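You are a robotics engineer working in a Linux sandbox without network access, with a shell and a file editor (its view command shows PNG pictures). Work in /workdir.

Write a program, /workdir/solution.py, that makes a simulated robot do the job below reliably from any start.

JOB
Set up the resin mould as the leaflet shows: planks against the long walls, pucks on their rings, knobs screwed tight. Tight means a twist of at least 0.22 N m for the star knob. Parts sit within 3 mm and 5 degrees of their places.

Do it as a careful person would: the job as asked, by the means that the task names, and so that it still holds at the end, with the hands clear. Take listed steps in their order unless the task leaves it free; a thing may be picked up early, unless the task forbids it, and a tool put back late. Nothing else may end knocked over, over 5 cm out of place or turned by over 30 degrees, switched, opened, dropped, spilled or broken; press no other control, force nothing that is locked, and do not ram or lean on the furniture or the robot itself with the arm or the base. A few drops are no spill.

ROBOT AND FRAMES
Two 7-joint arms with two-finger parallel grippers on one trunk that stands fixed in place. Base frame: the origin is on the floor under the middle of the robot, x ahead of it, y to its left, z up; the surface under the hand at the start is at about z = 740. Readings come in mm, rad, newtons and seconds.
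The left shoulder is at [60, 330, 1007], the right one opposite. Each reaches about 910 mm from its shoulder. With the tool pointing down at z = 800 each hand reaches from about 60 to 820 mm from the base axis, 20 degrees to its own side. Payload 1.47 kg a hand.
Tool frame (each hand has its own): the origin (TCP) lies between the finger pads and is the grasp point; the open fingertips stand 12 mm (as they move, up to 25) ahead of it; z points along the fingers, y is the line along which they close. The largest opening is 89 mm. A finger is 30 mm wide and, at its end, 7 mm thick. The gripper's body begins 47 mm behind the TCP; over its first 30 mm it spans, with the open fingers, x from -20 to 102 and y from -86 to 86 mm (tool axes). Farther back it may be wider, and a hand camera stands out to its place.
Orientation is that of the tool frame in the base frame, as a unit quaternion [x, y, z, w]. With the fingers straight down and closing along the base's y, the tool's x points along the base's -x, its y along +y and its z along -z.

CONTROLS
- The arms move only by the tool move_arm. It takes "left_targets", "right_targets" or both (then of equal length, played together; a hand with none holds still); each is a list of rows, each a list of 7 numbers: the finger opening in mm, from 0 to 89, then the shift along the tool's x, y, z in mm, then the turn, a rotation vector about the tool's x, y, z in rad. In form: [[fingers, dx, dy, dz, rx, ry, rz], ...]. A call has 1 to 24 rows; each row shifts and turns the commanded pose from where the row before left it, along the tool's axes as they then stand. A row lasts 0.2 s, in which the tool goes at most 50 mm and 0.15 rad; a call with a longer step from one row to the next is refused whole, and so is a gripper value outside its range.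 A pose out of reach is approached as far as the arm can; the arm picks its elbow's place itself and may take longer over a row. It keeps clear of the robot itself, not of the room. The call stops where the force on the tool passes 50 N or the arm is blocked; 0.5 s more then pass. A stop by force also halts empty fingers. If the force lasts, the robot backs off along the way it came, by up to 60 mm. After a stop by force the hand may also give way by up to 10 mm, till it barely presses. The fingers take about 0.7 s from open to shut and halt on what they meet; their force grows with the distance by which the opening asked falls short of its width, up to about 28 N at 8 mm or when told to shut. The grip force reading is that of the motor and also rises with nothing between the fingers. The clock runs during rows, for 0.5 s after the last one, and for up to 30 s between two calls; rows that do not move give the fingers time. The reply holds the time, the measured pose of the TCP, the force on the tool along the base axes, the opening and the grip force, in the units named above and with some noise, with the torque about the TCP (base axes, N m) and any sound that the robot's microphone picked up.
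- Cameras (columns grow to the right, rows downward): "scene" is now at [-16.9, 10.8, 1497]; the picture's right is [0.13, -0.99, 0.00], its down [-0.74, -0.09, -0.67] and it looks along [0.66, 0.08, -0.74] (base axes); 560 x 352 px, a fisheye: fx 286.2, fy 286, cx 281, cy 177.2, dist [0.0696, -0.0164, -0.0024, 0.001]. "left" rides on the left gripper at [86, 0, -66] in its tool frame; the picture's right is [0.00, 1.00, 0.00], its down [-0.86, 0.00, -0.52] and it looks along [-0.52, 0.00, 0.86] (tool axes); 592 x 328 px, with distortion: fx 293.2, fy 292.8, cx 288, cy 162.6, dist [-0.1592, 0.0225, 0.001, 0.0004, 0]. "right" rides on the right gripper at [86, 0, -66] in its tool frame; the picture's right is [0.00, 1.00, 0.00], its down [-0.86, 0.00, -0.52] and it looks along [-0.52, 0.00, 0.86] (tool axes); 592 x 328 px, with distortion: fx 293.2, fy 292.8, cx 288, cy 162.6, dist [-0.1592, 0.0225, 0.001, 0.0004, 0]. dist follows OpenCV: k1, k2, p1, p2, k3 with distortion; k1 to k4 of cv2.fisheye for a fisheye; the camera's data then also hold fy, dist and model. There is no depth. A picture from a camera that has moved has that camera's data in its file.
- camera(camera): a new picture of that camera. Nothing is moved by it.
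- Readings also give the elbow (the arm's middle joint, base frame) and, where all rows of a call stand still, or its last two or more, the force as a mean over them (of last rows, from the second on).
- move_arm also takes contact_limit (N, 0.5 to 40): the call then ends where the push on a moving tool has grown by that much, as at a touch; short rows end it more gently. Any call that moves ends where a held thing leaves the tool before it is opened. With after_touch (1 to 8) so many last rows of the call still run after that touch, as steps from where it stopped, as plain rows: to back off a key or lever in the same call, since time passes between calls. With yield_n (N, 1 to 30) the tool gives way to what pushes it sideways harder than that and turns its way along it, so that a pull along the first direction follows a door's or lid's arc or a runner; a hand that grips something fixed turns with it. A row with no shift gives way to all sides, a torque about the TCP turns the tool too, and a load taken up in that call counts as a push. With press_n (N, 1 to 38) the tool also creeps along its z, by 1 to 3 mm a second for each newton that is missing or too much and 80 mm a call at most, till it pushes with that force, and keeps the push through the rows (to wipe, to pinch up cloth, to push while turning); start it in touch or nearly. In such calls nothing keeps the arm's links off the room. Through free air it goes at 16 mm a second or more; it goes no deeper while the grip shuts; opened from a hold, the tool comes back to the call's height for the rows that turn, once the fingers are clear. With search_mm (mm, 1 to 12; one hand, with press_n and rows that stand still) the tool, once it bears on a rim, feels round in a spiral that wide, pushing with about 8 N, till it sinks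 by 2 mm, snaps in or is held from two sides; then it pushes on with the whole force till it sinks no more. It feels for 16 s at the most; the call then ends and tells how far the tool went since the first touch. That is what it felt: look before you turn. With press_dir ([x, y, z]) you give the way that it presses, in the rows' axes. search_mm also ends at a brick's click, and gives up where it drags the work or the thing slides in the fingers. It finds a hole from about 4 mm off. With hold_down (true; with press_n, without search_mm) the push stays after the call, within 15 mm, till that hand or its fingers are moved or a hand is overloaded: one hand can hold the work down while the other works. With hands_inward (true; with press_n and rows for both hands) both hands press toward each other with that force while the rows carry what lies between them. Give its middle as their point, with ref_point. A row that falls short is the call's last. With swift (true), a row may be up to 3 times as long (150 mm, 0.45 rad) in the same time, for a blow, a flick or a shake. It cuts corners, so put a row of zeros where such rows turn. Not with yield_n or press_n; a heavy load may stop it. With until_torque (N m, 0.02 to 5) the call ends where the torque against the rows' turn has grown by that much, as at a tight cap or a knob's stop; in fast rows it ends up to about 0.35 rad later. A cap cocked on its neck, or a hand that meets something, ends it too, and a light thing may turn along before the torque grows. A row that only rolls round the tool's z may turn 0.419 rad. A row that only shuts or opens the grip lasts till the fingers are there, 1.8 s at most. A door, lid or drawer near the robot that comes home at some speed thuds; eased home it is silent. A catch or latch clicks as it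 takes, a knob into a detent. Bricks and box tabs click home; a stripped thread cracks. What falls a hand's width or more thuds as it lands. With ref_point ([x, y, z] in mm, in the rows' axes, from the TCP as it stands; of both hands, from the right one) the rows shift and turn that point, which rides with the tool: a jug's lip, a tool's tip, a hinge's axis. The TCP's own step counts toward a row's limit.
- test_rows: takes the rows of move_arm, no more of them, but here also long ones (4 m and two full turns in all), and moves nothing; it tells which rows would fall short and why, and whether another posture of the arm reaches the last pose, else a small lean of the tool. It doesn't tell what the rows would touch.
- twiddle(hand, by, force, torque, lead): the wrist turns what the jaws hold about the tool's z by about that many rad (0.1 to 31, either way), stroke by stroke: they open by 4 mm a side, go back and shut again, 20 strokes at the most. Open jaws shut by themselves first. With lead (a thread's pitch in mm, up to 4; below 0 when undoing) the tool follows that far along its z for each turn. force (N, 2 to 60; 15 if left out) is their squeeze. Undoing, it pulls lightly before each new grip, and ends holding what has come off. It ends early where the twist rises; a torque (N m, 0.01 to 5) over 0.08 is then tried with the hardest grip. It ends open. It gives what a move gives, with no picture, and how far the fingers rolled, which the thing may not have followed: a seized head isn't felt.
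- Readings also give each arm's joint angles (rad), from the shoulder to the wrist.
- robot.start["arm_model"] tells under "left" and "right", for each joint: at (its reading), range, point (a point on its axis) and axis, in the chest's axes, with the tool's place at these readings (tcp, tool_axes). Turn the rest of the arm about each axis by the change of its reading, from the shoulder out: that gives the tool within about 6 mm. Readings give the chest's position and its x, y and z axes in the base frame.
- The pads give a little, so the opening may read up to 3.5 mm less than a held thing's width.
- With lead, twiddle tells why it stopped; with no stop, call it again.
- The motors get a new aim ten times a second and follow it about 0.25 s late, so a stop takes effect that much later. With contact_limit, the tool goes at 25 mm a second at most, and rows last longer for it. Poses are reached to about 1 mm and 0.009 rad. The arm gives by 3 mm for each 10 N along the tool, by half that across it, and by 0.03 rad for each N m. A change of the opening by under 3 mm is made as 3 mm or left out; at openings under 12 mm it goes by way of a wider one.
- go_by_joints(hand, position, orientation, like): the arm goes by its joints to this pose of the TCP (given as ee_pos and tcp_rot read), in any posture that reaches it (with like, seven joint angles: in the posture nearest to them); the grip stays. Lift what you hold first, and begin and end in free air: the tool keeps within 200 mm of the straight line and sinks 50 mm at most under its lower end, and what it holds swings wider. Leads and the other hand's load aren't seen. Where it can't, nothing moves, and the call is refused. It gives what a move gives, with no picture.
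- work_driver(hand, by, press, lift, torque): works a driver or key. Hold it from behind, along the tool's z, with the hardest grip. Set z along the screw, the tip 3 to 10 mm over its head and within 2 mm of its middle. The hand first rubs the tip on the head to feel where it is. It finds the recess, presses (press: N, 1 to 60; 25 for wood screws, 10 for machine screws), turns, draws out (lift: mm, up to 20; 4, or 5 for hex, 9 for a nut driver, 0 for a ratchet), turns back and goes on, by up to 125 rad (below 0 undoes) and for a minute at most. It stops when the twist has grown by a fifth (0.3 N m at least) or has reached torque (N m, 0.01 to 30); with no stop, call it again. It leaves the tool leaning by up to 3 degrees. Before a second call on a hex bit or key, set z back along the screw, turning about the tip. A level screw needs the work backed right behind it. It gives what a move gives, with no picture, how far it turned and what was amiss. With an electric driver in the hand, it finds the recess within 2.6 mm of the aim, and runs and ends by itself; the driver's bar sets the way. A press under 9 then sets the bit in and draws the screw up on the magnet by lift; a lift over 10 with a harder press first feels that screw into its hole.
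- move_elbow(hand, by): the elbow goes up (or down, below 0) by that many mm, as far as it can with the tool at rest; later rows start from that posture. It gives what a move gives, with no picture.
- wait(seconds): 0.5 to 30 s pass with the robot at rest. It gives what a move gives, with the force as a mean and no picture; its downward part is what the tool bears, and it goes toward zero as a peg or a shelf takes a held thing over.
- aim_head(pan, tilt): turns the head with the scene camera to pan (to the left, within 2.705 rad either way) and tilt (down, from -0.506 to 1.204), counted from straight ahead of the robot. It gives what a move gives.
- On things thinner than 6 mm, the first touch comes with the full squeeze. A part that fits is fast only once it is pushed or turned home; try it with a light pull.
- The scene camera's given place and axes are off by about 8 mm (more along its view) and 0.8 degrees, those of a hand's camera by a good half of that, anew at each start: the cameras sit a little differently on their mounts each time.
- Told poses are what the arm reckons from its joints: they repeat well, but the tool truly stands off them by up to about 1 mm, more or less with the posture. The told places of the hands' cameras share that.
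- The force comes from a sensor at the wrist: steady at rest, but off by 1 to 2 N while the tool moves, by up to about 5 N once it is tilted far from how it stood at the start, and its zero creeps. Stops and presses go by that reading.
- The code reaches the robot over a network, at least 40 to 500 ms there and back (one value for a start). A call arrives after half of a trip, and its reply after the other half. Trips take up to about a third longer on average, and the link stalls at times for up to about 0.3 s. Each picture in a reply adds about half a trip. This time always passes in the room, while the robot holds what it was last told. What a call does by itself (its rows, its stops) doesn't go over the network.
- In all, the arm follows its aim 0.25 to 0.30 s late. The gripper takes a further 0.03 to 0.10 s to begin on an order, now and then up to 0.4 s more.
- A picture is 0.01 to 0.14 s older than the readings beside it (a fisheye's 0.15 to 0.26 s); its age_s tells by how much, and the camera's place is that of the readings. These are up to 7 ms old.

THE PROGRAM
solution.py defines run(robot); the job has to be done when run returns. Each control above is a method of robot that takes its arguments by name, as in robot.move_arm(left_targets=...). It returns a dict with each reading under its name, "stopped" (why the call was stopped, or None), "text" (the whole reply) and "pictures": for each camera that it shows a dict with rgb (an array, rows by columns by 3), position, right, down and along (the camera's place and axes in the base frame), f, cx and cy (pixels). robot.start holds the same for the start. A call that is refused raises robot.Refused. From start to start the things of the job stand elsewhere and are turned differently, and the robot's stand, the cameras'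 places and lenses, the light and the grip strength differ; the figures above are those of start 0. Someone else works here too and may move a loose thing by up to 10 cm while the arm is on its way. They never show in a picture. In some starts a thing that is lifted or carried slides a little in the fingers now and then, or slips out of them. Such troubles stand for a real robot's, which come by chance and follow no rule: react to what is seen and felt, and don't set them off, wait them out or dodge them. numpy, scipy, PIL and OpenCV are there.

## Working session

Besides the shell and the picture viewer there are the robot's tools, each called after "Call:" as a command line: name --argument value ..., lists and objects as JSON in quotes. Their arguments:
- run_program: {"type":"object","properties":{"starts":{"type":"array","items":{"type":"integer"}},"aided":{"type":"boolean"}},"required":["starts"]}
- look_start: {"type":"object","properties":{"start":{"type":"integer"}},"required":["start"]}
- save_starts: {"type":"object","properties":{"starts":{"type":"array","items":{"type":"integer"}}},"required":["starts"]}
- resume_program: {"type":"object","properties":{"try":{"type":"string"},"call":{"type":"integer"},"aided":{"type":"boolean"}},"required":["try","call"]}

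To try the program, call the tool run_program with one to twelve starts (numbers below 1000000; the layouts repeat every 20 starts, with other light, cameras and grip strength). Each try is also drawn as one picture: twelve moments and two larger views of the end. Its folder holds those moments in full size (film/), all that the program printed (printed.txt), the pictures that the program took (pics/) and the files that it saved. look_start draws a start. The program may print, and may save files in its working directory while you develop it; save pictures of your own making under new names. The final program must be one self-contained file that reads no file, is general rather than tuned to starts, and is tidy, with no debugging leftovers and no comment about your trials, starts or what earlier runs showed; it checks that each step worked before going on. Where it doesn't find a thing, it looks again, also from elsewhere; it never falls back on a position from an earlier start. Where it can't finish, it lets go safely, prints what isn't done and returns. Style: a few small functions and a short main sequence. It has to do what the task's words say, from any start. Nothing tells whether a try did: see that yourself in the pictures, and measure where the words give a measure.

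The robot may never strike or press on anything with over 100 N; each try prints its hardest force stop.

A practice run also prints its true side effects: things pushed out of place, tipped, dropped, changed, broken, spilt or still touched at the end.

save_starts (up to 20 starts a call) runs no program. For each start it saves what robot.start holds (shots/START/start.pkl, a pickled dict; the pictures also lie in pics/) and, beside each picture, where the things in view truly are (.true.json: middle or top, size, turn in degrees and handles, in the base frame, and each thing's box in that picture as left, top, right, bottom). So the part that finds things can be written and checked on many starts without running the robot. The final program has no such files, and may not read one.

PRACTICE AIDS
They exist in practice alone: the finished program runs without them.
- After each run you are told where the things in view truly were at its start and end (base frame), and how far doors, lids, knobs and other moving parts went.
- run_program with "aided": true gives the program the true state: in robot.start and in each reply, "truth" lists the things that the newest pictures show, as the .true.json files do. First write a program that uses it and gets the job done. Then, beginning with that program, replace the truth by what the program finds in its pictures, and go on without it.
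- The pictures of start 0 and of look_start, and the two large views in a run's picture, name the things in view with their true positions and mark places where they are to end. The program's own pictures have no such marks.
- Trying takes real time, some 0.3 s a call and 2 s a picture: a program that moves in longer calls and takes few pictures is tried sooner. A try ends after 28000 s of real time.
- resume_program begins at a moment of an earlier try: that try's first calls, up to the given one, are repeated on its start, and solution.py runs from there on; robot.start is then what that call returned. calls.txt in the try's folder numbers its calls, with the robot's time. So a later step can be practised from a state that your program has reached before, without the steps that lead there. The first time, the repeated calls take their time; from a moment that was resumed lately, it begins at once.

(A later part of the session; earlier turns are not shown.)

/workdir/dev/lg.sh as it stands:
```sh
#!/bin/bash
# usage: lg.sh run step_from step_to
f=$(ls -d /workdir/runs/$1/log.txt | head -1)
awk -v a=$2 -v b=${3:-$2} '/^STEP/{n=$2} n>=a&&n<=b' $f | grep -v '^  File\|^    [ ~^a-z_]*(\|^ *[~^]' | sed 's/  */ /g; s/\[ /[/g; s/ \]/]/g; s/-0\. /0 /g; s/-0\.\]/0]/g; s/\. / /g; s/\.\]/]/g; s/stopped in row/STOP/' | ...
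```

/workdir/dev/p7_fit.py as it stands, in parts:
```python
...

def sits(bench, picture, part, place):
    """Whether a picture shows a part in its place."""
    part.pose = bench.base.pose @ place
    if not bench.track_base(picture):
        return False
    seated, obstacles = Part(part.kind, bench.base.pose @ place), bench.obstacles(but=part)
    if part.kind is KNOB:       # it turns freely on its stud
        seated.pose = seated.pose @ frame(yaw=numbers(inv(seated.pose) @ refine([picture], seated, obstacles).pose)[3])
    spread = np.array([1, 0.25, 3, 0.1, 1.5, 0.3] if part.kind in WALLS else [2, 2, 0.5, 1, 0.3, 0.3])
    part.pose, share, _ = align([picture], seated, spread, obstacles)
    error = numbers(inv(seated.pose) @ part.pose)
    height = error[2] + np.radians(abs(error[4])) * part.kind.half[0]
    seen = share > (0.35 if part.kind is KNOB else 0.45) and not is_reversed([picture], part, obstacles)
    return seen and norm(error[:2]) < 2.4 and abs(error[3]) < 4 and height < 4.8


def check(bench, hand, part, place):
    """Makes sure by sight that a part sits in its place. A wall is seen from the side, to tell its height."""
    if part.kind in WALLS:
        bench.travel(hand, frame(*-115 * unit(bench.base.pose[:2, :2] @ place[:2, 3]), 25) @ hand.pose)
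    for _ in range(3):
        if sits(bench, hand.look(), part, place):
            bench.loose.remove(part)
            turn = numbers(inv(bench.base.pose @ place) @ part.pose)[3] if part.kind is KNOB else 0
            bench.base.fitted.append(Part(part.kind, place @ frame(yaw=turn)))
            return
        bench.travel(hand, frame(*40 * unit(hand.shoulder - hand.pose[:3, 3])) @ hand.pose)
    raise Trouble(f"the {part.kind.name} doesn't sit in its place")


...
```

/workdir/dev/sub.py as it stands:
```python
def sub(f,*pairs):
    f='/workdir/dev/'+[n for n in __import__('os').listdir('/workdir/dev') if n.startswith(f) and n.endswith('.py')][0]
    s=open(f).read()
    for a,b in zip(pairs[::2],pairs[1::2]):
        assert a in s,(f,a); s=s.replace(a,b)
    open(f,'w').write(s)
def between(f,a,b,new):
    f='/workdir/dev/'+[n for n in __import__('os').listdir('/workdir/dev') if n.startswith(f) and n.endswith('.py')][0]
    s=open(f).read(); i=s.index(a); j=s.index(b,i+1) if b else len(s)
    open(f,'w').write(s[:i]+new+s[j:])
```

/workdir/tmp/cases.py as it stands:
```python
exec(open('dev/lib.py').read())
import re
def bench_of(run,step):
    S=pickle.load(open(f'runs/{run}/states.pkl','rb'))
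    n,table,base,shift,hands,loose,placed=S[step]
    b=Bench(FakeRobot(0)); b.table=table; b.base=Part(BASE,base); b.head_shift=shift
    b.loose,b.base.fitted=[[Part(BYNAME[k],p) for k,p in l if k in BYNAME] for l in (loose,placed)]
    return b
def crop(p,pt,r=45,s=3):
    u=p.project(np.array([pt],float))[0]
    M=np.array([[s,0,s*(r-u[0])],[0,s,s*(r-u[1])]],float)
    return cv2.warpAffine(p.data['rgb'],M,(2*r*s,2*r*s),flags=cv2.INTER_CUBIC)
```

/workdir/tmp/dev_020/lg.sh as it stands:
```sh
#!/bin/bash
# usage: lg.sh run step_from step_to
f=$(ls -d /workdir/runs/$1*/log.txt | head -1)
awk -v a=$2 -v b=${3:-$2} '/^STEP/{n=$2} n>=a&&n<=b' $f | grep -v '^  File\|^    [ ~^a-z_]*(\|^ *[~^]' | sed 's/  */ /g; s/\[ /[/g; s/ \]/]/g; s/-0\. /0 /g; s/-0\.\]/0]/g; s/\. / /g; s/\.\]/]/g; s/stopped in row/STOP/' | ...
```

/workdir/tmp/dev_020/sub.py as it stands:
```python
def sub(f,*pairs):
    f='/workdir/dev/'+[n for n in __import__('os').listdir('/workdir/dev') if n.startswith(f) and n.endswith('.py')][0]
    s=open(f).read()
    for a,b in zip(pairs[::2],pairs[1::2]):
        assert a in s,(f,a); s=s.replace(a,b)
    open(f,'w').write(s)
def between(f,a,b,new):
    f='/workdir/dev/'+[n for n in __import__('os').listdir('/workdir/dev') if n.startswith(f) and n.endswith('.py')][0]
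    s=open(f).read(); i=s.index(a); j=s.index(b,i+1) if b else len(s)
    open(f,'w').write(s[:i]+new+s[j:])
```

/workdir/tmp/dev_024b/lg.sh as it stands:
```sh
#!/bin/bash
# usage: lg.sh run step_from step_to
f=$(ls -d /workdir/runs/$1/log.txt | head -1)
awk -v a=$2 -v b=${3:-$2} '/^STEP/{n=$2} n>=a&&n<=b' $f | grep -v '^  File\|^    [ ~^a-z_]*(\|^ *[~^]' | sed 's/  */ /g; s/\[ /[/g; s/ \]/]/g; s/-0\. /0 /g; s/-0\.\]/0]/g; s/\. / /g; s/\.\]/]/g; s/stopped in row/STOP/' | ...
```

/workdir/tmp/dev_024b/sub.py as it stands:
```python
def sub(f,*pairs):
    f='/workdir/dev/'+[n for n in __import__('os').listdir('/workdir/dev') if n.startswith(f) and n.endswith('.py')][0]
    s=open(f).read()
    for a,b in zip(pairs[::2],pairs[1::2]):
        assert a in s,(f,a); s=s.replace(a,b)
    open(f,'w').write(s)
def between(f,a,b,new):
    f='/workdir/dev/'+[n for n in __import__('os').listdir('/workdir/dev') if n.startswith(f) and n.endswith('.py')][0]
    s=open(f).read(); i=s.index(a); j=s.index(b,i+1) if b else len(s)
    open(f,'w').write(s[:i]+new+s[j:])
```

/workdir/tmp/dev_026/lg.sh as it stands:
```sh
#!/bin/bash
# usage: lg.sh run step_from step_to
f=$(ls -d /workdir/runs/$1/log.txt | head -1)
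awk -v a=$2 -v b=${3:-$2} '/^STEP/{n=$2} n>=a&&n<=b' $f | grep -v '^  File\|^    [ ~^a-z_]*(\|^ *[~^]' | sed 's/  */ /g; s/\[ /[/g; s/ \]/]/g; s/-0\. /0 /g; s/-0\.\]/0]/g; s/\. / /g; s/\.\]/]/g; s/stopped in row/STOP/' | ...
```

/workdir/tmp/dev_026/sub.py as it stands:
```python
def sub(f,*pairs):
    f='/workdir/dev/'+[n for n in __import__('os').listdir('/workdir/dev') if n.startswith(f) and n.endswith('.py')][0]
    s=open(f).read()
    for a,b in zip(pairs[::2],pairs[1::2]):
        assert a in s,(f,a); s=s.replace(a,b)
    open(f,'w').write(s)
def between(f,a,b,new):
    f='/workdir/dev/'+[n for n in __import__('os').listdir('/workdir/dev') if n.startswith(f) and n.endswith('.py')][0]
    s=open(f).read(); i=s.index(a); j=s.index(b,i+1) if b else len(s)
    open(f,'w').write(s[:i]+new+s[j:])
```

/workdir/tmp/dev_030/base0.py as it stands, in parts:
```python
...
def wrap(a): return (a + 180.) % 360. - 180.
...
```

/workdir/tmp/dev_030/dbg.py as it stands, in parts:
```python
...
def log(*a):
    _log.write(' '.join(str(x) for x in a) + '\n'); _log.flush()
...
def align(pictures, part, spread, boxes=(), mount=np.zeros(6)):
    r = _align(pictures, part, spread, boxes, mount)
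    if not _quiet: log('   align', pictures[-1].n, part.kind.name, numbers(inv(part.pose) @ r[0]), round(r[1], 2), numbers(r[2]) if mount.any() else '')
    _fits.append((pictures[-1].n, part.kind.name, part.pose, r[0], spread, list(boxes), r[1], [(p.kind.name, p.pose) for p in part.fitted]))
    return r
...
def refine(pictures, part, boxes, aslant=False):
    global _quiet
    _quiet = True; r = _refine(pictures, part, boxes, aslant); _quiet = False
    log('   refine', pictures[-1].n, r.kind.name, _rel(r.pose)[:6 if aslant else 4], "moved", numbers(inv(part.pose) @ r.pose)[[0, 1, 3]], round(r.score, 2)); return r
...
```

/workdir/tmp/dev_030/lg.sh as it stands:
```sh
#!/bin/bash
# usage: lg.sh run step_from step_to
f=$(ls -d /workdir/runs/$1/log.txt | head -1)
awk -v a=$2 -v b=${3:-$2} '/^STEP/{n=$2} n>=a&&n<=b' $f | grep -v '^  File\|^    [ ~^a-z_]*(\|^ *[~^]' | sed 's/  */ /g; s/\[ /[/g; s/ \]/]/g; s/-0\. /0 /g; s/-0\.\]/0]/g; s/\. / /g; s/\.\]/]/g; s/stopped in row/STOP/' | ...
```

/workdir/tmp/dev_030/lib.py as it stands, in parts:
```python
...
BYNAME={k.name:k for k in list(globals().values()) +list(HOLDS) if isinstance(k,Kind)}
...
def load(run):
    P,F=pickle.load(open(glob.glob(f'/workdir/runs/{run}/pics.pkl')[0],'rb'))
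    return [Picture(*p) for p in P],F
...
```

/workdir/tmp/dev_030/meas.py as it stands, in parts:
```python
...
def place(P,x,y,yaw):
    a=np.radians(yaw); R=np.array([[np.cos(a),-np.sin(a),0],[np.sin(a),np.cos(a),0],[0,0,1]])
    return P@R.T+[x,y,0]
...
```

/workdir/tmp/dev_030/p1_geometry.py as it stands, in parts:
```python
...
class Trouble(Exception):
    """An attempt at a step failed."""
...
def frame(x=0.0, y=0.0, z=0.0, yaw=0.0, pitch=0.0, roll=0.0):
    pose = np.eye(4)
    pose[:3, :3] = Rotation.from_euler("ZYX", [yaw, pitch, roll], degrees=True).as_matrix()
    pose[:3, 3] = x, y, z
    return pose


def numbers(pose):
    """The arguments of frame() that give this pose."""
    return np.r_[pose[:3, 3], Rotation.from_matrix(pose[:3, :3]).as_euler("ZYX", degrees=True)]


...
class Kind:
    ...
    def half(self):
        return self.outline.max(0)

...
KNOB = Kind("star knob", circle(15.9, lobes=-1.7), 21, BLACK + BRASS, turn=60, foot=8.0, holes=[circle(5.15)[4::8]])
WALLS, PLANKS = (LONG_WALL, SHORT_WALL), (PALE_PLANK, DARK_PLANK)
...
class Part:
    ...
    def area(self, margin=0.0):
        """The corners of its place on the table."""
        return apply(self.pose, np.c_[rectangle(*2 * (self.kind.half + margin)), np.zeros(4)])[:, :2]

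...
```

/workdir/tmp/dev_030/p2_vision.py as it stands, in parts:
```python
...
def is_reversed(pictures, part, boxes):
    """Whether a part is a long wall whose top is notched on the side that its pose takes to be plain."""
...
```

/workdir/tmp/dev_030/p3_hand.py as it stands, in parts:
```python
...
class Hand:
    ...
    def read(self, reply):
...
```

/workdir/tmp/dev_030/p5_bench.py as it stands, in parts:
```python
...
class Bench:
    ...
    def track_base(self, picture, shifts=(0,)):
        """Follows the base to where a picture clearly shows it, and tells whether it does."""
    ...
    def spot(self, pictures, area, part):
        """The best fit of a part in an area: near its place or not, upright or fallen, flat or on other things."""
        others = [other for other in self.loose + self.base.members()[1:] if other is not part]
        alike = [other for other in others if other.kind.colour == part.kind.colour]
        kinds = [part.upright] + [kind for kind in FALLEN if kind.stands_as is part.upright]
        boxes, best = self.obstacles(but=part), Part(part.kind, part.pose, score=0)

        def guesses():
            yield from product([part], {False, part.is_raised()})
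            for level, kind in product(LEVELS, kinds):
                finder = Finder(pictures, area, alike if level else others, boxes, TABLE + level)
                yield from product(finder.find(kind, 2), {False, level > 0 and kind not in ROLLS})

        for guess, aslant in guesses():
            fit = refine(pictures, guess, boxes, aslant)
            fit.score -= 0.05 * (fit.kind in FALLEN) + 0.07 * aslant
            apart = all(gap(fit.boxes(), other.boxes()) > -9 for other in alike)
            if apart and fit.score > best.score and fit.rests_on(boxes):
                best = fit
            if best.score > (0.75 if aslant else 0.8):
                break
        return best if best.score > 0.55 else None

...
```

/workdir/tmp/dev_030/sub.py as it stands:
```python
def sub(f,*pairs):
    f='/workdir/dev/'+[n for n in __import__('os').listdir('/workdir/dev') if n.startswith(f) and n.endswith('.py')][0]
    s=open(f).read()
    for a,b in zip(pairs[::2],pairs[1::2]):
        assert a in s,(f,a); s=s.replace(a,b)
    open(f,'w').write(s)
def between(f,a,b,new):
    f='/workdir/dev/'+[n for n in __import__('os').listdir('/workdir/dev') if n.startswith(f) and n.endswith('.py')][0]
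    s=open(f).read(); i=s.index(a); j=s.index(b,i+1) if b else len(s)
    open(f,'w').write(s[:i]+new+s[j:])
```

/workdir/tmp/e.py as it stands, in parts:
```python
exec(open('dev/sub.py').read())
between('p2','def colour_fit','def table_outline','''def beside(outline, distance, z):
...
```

```bash
cd /workdir; python3 - <<'E'
exec(open('dev/sub.py').read())
sub('p5','''        for guess, aslant in guesses():
            fit = refine''','''        for count, (guess, aslant) in enumerate(guesses()):
            fit = refine''')
sub('p5','''            if best.score > (0.75 if aslant else 0.8):
                break''','''            doubtful = count == 0 and part.kind.half[0] > 60       # a long part also fits when shifted lengthwise
            if best.score > (0.75 if aslant else 0.8) and not doubtful:
                break''')
between('p7','''def sits(bench''','''def check(bench''','''def sits(bench, picture, part, place):
    """Whether a picture shows a part at its place. It is a trouble if it shows it there and not seated."""
    part.pose = bench.base.pose @ place
    if not bench.track_base(picture):
        return False
    seated, obstacles = Part(part.kind, bench.base.pose @ place), bench.obstacles(but=part)
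    if part.kind is KNOB:       # it turns freely on its stud
        seated.pose = seated.pose @ frame(yaw=numbers(inv(seated.pose) @ refine([picture], seated, obstacles).pose)[3])
    spread = np.array([1, 0.25, 3, 0.1, 1.5, 0.3] if part.kind in WALLS else [2, 2, 0.5, 1, 0.3, 0.3])
    part.pose, share, _ = align([picture], seated, spread, obstacles)
    if share < (0.35 if part.kind is KNOB else 0.45):
        return False
    error = numbers(inv(seated.pose) @ part.pose)
    height = error[2] + np.radians(abs(error[4])) * part.kind.half[0]
    if norm(error[:2]) > 2.4 or abs(error[3]) > 4 or height > 4.3 or is_reversed([picture], part, obstacles):
        raise Trouble(f"the {part.kind.name} is not seated")
    return True


''')
sub('p7','''doesn't sit in its place")''','''is not seen in its place")''')
E
cat > tmp/respot.py <<'E'
exec(open('tmp/cases.py').read())
import os,multiprocessing as mp
def one(d):
    run=d[5:]; out=[]
    P,F=load(run); S=pickle.load(open(d+'/states.pkl','rb'))
    L=open(d+'/log.txt').read().split('\n'); step=0; seen=set()
    if any('DO recover' in l for l in L[:0]): return out
    last=None
    for i,l in enumerate(L):
        if l.startswith('STEP'):
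            step=int(l.split()[1]); again=step in seen; seen.add(step); first=True
        m=re.match(r'   refine (\d+) ([a-z ]+) \[(.*?)\].* ([-\d.]+)$',l)
        if m and L[i+1].startswith('  way') and first and step<14 and BYNAME[m[2]].half[0]>60 and not any(x.startswith('STEP %d '%step) for x in L[i:]) and not again:
            first=False; n=int(m[1]); kind=BYNAME[m[2]]
            b=bench_of(run,step)
            fs=[f for f in F if f[0]==n and f[1]==kind.name]
            f=fs[-2] if kind.turn==360 else fs[-1]
            old=max(fs[-2:] if kind.turn==360 else fs[-1:],key=lambda f:f[6])
            c=[p for p in b.loose if p.kind is kind]
            if not c: continue
            part=min(c,key=lambda p:norm((p.pose-f[2])[:2,3])); part.pose=f[2]
            for o in b.loose:
                for g in F:
                    if o is not part and g[0]==n and g[1]==o.kind.name and norm((g[2]-o.pose)[:2,3])<12 and g[6]>0.6: o.pose=g[3]
            r=b.spot([P[n-1],P[n]],part.area(60),part)
            e=numbers(inv(old[3])@r.pose) if r else np.full(6,99)
            out.append((run,step,n,kind.name,float(m[4]),round(r.score,2) if r else 0,np.round(e[[0,1,3]],1).tolist(),round(numbers(inv(f[2])@old[3])[0],1)))
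    return out
if __name__=='__main__':
    ds=sorted(glob.glob('runs/029_start*')+glob.glob('runs/03*_start*'))
    with mp.Pool(os.cpu_count()) as p: R=sum(p.map(one,ds),[])
    print(len(R),os.cpu_count())
    for r in R:
        if abs(r[6][0])>0.7 or abs(r[6][1])>0.5 or abs(wrap(r[6][2]*(1 if BYNAME[r[3]].turn==360 else 2)))>1: print(r)
    print('largest first-guess errors',sorted((abs(r[7]),r[0],r[3]) for r in R)[-8:])
E
time OMP_NUM_THREADS=1 timeout 560 python3 tmp/respot.py
```

```text
235 2
('029_start64', 1, 16, 'long wall', 0.89, np.float64(0.97), [0.0, -0.0, 180.0], np.float64(-10.4))
('029_start68', 1, 16, 'long wall', 0.91, np.float64(0.95), [0.0, -0.0, 180.0], np.float64(0.3))
('029_start70', 5, 42, 'dark plank', 0.86, np.float64(0.91), [1.6, 0.1, 0.1], np.float64(-3.8))
('030_start64', 1, 16, 'long wall', 0.89, np.float64(0.98), [0.1, -0.0, 180.0], np.float64(-6.3))
('031_start142', 2, 23, 'long wall', 0.88, np.float64(0.96), [24.3, -0.0, 180.0], np.float64(-1.9))
largest first-guess errors [(np.float64(8.6), '030_start84', 'dark plank'), (np.float64(8.8), '030_start87', 'dark plank'), (np.float64(9.0), '029_start74', 'dark plank'), (np.float64(9.3), '029_start74', 'long wall'), (np.float64(9.5), '031_start131', 'clamp bar'), (np.float64(10.4), '029_start64', 'long wall'), (np.float64(12.2), '030_start79', 'clamp bar'), (np.float64(13.3), '031_start109', 'dark plank')]
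real	2m29.463s
user	4m41.545s
sys	0m8.641s
```

```bash
cd /workdir; dev/lg.sh 031_start142 3 3 | cut -c1-190 | awk '/slipped out/{f=1} f' | grep -v "^ [0-9]* [lr] " | head -24; echo; dev/lg.sh 031_start102 14 14 | cut -c1-190 | grep -v "^ [0-9]* [lr] \|^turned" | head -40;  dev/lg.sh 031_start102 17 17 | cut -c1-190 | grep -v "^ [0-9]* [lr] \|^turned" | head -50
```

```text
TROUBLE the short wall slipped out
DO recover
TRUE short mould wall [609.0, -118.0, 754.0] -6.0 tilt 64 rel [-64 -181 14]
 base 43 [0 0.1 0] 0.76 0.76 True
DO search
 refine 45 short wall [-62.3 -175.8 0 0.2] moved [-1.2 0.8 0.8] 0.19
 refine 45 short wall [-62.4 -177.3 0 178.1] moved [-0.5 -1.5 -1.3] 0.24
 refine 45 lying short wall [-62.2 -182.1 0 -0.1] moved [0.9 -5.3 0.1] 0.75
 refine 45 lying short wall [-62 -185.5 18 179.8] moved [-3.7 -1.1 -180] 0.49
 refine 45 lying short wall [-62.2 -178.8 8.9 -0.1 0 25.6] moved [-4 5.6 0.2] 0.97
STEP 3 short wall [0 126] call 237 base [691.1 55.5 -6]
TROUBLE no way to take the lying short wall to its place
DO recover
 base 47 [0 0 0] 0.77 0.77 True
STEP 3 short wall [0 126] call 247 base [691.1 55.4 -6.1]
TROUBLE no way to take the lying short wall to its place
DO recover
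 base 49 [0 0 0] 0.75 0.76 True
STEP 3 short wall [0 126] call 255 base [691.1 55.5 -6]
TROUBLE no way to take the lying short wall to its place
DO recover
 base 51 [0 -0.1 0] 0.75 0.75 True
STEP 3 short wall [0 126] call 263 base [691.1 55.4 -6]
TROUBLE no way to take the lying short wall to its place

STEP 14 star knob [105 68] call 540 base [690.8 55.3 -5.8]
TRUE clamp bar [684.0, -12.0, 802.0] -6.0 tilt 0 rel [0 -68 62]
 way left cost 6.7 grasp [-12.3 0 34.8 0 -30 0] goal [105 68 69 -20 0 0] slack 57 23 44 True
 refine 97 star knob [-167.5 -73.3 0 31.7] moved [-0.7 1 -19.1] 0.84
 way left cost 5.8 grasp [-12.3 0 34.8 0 -30 0] goal [105 68 69 -20 0 0] slack 68 23 44 True
TROUBLE the star knob slipped out
DO recover
TRUE star knob [512.0, -55.0, 750.0] 90.0 tilt 180 rel [-167 -128 10]
 base 98 [-0.9 0 0.1] 0.84 0.84 True
DO search
 refine 100 star knob [-164.6 -81.3 0 101.5] moved [-8.3 -2 9.9] 0.04
 refine 100 star knob [-168.3 -121.9 0 45.3] moved [-1.8 7.4 9.7] 0.52
 refine 100 tipped star knob [-162.7 -129.2 0 -54] moved [-2.3 0.4 -149.6] 0.66
 refine 100 tilted star knob [-161.2 -124.1 0 -50.2] moved [2.6 -1.6 -145.9] 0.53
 refine 100 star knob on its side [-168.9 -124.7 0 40.8] moved [2.8 6.1 -54.9] 0.57
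 refine 100 upturned star knob [-166.3 -126.9 0 35.6] moved [-3 2.2 -0.1] 0.86
STEP 14 star knob [105 68] call 567 base [690 55.4 -5.7]
 way left cost 6.6 grasp [-12.3 0 34.8 0 -30 0] goal [105 68 69 -20 0 0] slack 35 23 44 True
 refine 103 star knob [-217.4 -249.7 0 53] moved [0 0.6 32.3] 0.67
 refine 103 star knob [-209.1 -161.2 0 48.6] moved [2.8 3.1 27.9] 0.91
 refine 103 star knob [-154.7 -223.5 0 26.5] moved [1.6 -1.1 5.8] 0.79
 refine 103 star knob [-154.7 -223.5 0 26.7] moved [3.7 0.1 -9] 0.78
 refine 103 tipped star knob [-154.3 -224.2 0 -3.6] moved [-2.6 1.9 35.7] 0.65
 refine 103 tilted star knob [-154.6 -224.2 0 -92.8] moved [-2.8 1.7 -53.4] 0.65
 refine 103 star knob on its side [-152.9 -225.3 0 79.7] moved [-0.8 1.9 119.1] 0.51
 refine 103 upturned star knob [-156 -222.8 0 87.2] moved [3.1 1.4 51.5] 0.61
 refine 103 star knob [-155 -225.7 18 88.3] moved [-2 3.2 52.6] 0.62
 refine 103 star knob [-154.1 -223.8 3.2 86.9 -1.1 -0.9] moved [-0.2 4.2 51.2] 0.78
 way left cost 4.4 grasp [-12.3 0 34.8 0 -30 0] goal [105 68 69 -20 0 0] slack 54 23 44 True
 align 104 star knob [0.2 0 0 0 0 0] 0.43 
 align 104 star knob [0.1 -0.1 9.2 0 1.4 0] 0.78 
 base 104 [1.1 0.7 -0.2] 0.71 0.71 True
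 base 105 [-3.5 -0.4 0.5] 0.67 0.71 True
 refine 105 star knob [105.8 67.3 69 12.5] moved [1 -0.4 32.3] 0.69
 align 105 star knob [0.6 -0.9 0.1 0 0 0] 0.42 
check star knob [1 -0.4 0.1 32.3 0 0] 0.42
STEP 17 star knob [-105 -68] call 1001 base [686 54.7 -6]
TRUE star knob [588.0, 133.0, 820.0] 94.0 tilt 0 rel [-106 68 80]
TROUBLE no way to take the star knob to its place
DO recover
 base 117 [-1.1 -0.8 0.1] 0.81 0.82 True
STEP 17 star knob [-105 -68] call 1012 base [684.8 54.1 -5.9]
TROUBLE no way to take the star knob to its place
DO recover
 base 119 [-0.6 -0.2 0] 0.81 0.82 True
STEP 17 star knob [-105 -68] call 1020 base [684.2 53.9 -5.9]
 way right cost 1.7 grasp [0 0 30.6 0 0 0] goal [-105 -68 69 40 0 0] slack 50 86 44 True
 refine 122 star knob [-173.8 -129.3 0 47.6] moved [-7 4.2 -3.2] -0.06
 refine 122 star knob [-155.3 -123.9 0 35.8] moved [3 -1.8 -0.1] 0.64
 refine 122 tipped star knob [-158 -124 0 78.2] moved [0.6 0.5 102.3] 0.66
 refine 122 tilted star knob [-156.3 -125.3 0 -122.9] moved [2.7 0 -98.8] 0.68
 refine 122 star knob on its side [-155 -120.5 0 44.8] moved [1.9 5 69] 0.68
 refine 122 upturned star knob [-160.2 -125 0 35] moved [-1.6 0.2 -0.9] 0.77
 refine 122 star knob [-145.4 -119.3 18 35.1] moved [4.1 -0.6 -0.8] 0.5
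 refine 122 star knob [-160.8 -127.1 -8.9 36.9 3.4 -5.9] moved [-13 2.1 1.1] 0.75
 refine 122 tipped star knob [-147 -122.2 18 -108.3] moved [-2.3 0 95.8] 0.53
 refine 122 tilted star knob [-149.2 -118.9 18 -120.4] moved [1.1 -2.1 83.7] 0.6
 refine 122 star knob on its side [-146 -118.7 18 1.6] moved [-1.7 -3.6 -154.3] 0.57
 refine 122 upturned star knob [-150.6 -122.4 18 28.1] moved [-2 0 -7.8] 0.6
 refine 122 tipped star knob [-221.3 -87.8 38 -116.7] moved [4.7 -3.6 147.4] 0.42
 refine 122 tilted star knob [-214.9 -92.3 38 -123.5] moved [-0.5 -9.5 140.7] 0.5
 refine 122 star knob on its side [-227 -93 38 -24.9] moved [0.1 2.7 -120.8] 0.42
 refine 122 star knob [-234.2 -111.7 69 44.5] moved [0.3 2.8 -6.4] 0.19
 refine 122 star knob [-229.6 -110.3 76.5 43 10.2 5.9] moved [4.3 0.1 -7.9] 0.18
 refine 122 tipped star knob [-233.6 -122.8 69 -62.1] moved [7.9 4.7 67.1] 0.27
 refine 122 tilted star knob [-233.9 -125.5 69 -73] moved [10.1 6.2 56.2] 0.23
 refine 122 star knob on its side [-227.4 -118.5 69 -79.2] moved [0.7 6.8 49.9] 0.49
 refine 122 upturned star knob [-235.4 -111.7 69 43.7] moved [-0.4 3.7 -7.1] 0.14
 way left cost 12.6 grasp [13.5 0 30.7 0 35 0] goal [-135.4 -235.4 18.4 45 -85 0] slack 38 14 44 True
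 refine 124 upturned star knob [-161.1 -125 0 39.1] moved [-0.7 0.5 4.1] 0.72
 refine 124 star knob [-164.4 -131.7 0 84.8] moved [-1.8 -0.5 34] 0.58
 refine 124 tipped star knob [-164.1 -126 0 79.2] moved [-3.9 1 148.3] 0.62
 refine 124 tilted star knob [-166.2 -134 0 46.3] moved [2.8 -3.8 115.4] 0.66
 refine 124 star knob on its side [-164.3 -133.4 0 -119.2] moved [3 -1.8 -50] 0.64
 refine 124 upturned star knob [-161.2 -125.3 0 39.7] moved [5.2 1.1 -11.2] 0.71
 way left cost 10.6 grasp [13.5 0 30.7 0 35 0] goal [-135.4 -235.4 18.4 45 -85 0] slack 48 14 44 True
DO roll_upright
 way left cost 1.1 grasp [-3.4 0 32.8 0 -10 0] goal [-105 -68 69 -20 0 0] slack 58 53 44 True
 refine 126 star knob [-136.7 -246.2 0 32.6] moved [-2.1 -6.7 -12.4] 0.49
 refine 126 star knob [-137 -246.2 0 31.5] moved [0.9 1.3 -4.4] 0.5
 refine 126 tipped star knob [-141.8 -248.2 0 -169.1] moved [-2.8 -0.7 -160] 0.62
 refine 126 tilted star knob [-144.2 -245.2 0 175.4] moved [-5.6 1.9 -175.5] 0.6
 refine 126 star knob on its side [-136 -246 0 43.4] moved [2.6 2.4 52.5] 0.82
 refine 126 upturned star knob [-139.6 -247.7 0 29.3] moved [-2.1 1.6 -6.6] 0.58
 refine 126 star knob [-242.3 -234.4 18 54.3] moved [-2.4 -0.3 3.4] 0.49
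 refine 126 star knob [-239.2 -232.1 20.7 83.7 3.8 3.2] moved [1.4 -1.3 32.9] 0.43
```

```bash
cd /workdir; dev/lg.sh 031_start82 9 9 | cut -c1-170 | awk '/align .* puck/{f=1} f{print; n++} /TROUBLE/{exit}' | head -24; dev/lg.sh 031_start82 15 15 | cut -c1-150 | sed -n 40,70p
```

```text
 align 71 puck [0.9 -0.3 0 0 0 0] 0.69 
 align 71 puck [1.4 -0.3 5.6 0 1.8 0.1] 0.95 
 base 71 [0 0.4 0] 0.82 0.82 True
 402 l 3 [40.2 -67.6 74 0 -21.7 -0.1] err [0.1 0 0.7 -0.1 -0.1 0.2] F [-0.7 0.5 0.1] T [-4 -7 -2] w 27.5 
 403 l 3 [40.2 -67.6 69 0 -21.7 -0.1] err [-0.1 -0.3 3.4 -0.1 0 0.2] F [-0.8 0.6 0.4] T [-3 -7 -2] w 27.5 STOP 3 (left ha 
 404 l 17 [40.2 -67.6 71.2 -0.1 -21.7 0.1] err [0 -0.5 1.2 0 0 0] F [-0.7 0.3 2.9] T [-3 -10 -2] w 27.5 
 405 l 2 [40.2 -67.6 69 0 -21.7 -0.1] err [-0.4 -0.3 3.4 -0.1 0.1 0.2] F [-0.8 0.6 1.4] T [1 -6 -1] w 27.5 STOP 2 (left ha 
 406 l 17 [40.2 -67.6 71.2 -0.1 -21.6 0.1] err [-0.2 -0.6 1.2 0 -0.1 -0.1] F [-0.7 -0.4 2.8] T [-2 -13 1] w 27.5 
 407 l 2 [40.2 -67.6 69 0 -21.7 -0.1] err [-0.5 -0.3 3.3 -0.1 0.1 0.2] F [-1 0.8 1.5] T [-1 -12 -1] w 27.5 STOP 2 (left ha 
 408 l 17 [40.2 -67.6 71.1 -0.1 -21.6 0.1] err [-0.1 0.1 1.2 0.2 -0.1 -0.6] F [-1.1 -0.2 2.6] T [-5 -15 -1] w 27.5 
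 409 l 2 [40.2 -67.6 69 0 -21.7 -0.1] err [-0.3 0 3.3 -0.1 0.1 0.2] F [-0.9 0.6 1.5] T [-3 -14 -2] w 27.5 STOP 2 (left ha 
TROUBLE the puck doesn't go in
 793 r 3 [94.3 -63.5 103.7 -19.9 -30.3 -0.2] err [-0.4 -0.7 0.3 0.1 0.3 0] F [-0.7 -2.3 1] T [-11 -11 3] w 32.0 
 794 r 1 [93.9 -64.2 104 -19.8 -30 -0.3] err [0.1 0.2 -0.8 0 0 0] F [-1.2 0.1 -1] T [-4 -20 2] w 46.4 
turned 60 of 60 False
 795 r 3 [95.6 -75.9 103.8 40.1 -30 0] err [-1.2 1.9 0.1 -0.1 -0.1 -0.3] F [-1.2 0.6 -1] T [-3 -19 -8] w 46.4 
 796 r 1 [94.4 -74 103.9 39.9 -30.1 -0.3] err [0.9 -0.9 0.3 -0.1 0 -0.1] F [-1.4 -2 -0.5] T [-2 -16 -8] w 32.0 
 797 r 4 [94.2 -63.1 104 -20.2 -30.1 -0.4] err [-0.1 -0.7 -0.1 0 0.4 0.1] F [-5.1 -4.4 0.6] T [4 -22 -1] w 32.0 
 798 r 1 [94.1 -63.8 103.9 -20.2 -29.7 -0.3] err [0.8 -2.1 0.1 0.1 -0.1 0] F [-1.1 0.2 -1] T [-5 -18 2] w 46.4 
turned 60 of 60 False
 799 r 3 [95.6 -75.9 103.8 40 -30 0] err [-2.5 3.9 0.4 0.4 -0.2 -0.4] F [-1.4 1.4 -1] T [-10 -20 -12] w 46.4 
 800 r 1 [95.6 -75.9 104.2 40.4 -30.2 -0.4] err [2.1 -2.3 -0.1 -0.3 0.1 0.2] F [-1 0.5 -0.7] T [-3 -16 -7] w 46.4 
 801 r 1 [95.6 -75.9 104.1 40.1 -30.2 -0.2] err [-0.1 -0.6 -0.5 -0.1 0 -0.1] F [-0.9 0.7 -0.8] T [-5 -14 -8] w 46.4 
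 802 r 1 [95.5 -76.5 103.6 40 -30.2 -0.2] err [-0.6 1.1 0.4 0.2 0 0.2] F [-3.4 1.4 -0.4] T [-3 -14 -6] w 32.0 
 803 r 4 [93.6 -62.9 103.8 -19.8 -30.2 -0.1] err [-0.5 -1.1 -0.1 -0.1 0.2 0] F [-4 -0.2 0.6] T [-7 3 5] w 32.0 
 804 r 1 [93.1 -64 103.7 -19.9 -30 -0.1] err [0.9 0 -0.2 0.1 0 0] F [-1.1 0.2 -1] T [-5 -19 2] w 46.4 
turned 60 of 60 False
 805 r 3 [95.6 -75.9 103.8 39.9 -30 0] err [-2.1 3.9 -0.5 0.4 -0.2 -0.4] F [-1.4 1.6 -1.7] T [-7 -23 -12] w 46.4 
 806 r 1 [95.6 -75.9 103.3 40.2 -30.2 -0.4] err [2.3 -3.1 0.2 -0.1 0 -0.1] F [-1 0.7 -1] T [-4 -17 -8] w 46.4 
 807 r 1 [95.6 -75.9 103.5 40.1 -30.2 -0.5] err [-0.6 0.1 0.2 0 0 0] F [-0.9 0.5 -0.9] T [-2 -15 -7] w 46.4 
 808 r 1 [95 -75.7 103.7 40.1 -30.2 -0.5] err [-0.2 0.4 -0.1 -0.1 0.1 0.2] F [-3.4 1.4 -0.4] T [-2 -15 -7] w 32.0 
 809 r 3 [93.5 -62.9 103.4 -19.8 -30.1 -0.4] err [0.1 -1.9 0.2 -0.2 0.3 0.1] F [-2.8 0.4 -0.7] T [-7 1 3] w 32.0 
 810 r 1 [93.6 -64.7 103.6 -20 -29.8 -0.2] err [1 0.3 -0.1 0.1 0 0.1] F [-1.1 -0.1 -1] T [-1 -19 4] w 46.4 
turned 60 of 60 False
 811 r 3 [95.6 -75.9 103.8 39.8 -30 0] err [-0.5 0.8 -1.1 -0.1 -0.2 0] F [-0.9 0.5 -0.7] T [-3 -13 -6] w 46.4 
 812 r 1 [95.1 -75 102.7 39.7 -30.2 0] err [0.4 -0.8 -0.1 0 -0.2 -0.3] F [1.3 -0.5 -0.9] T [-3 -21 -6] w 32.0 
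 813 r 3 [93.5 -63.6 102.4 -20.2 -30.3 -0.3] err [0.5 -1 0.4 -0.1 0.4 -0.2] F [0.7 -3.1 0.1] T [10 -10 0] w 32.0 
 814 r 1 [93.9 -64.7 102.8 -20.2 -30 -0.5] err [-1.3 1.7 -0.2 0.6 0 0] F [-1 0 -1] T [-2 -17 3] w 46.4 
turned 60 of 60 False
 815 r 3 [95.6 -75.9 103.8 39.9 -30 0] err [0.1 -0.8 0.1 -0.2 -0.3 0] F [-1 0.5 -0.7] T [-3 -14 -8] w 46.4 
 816 r 1 [95.7 -76.7 103.9 39.6 -30.3 0] err [-0.4 0.5 0.1 0.1 0 0] F [-1.7 1.4 -0.7] T [1 -15 -5] w 32.0 
 817 r 3 [93 -63.7 103.8 -20.1 -30.3 -0.1] err [0.9 -2 0.2 0 0.2 -0.3] F [-3.3 -1.3 -0.3] T [20 -3 4] w 32.0 
 818 r 1 [93.9 -65.7 104 -20.1 -30.1 -0.4] err [-0.3 1 -0.1 -0.1 -0.4 0.2] F [-1.2 0.2 -1] T [-5 -21 2] w 46.4 
```

```bash
cd /workdir; wc -l dev/p*.py; cat dev/build.sh; ls
```

```text
  225 dev/p1_geometry.py
  292 dev/p2_vision.py
   98 dev/p3_hand.py
  155 dev/p4_plan.py
  187 dev/p5_bench.py
  195 dev/p6_steps.py
  145 dev/p7_fit.py
   96 dev/p8_knobs.py
  139 dev/p9_job.py
 1532 total
#!/bin/bash
cd /workdir; cat dev/p[0-9]_*.py > solution.py
for f in "$@"; do cat dev/$f.py >> solution.py; done
python3 -m pyflakes solution.py 2>/dev/null | grep -v redefinition; python3 -c "import ast;ast.parse(open('/workdir/solution.py').read())"; wc -l solution.py
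dev
pics
runs
shots
solution.py
start0
tmp
```

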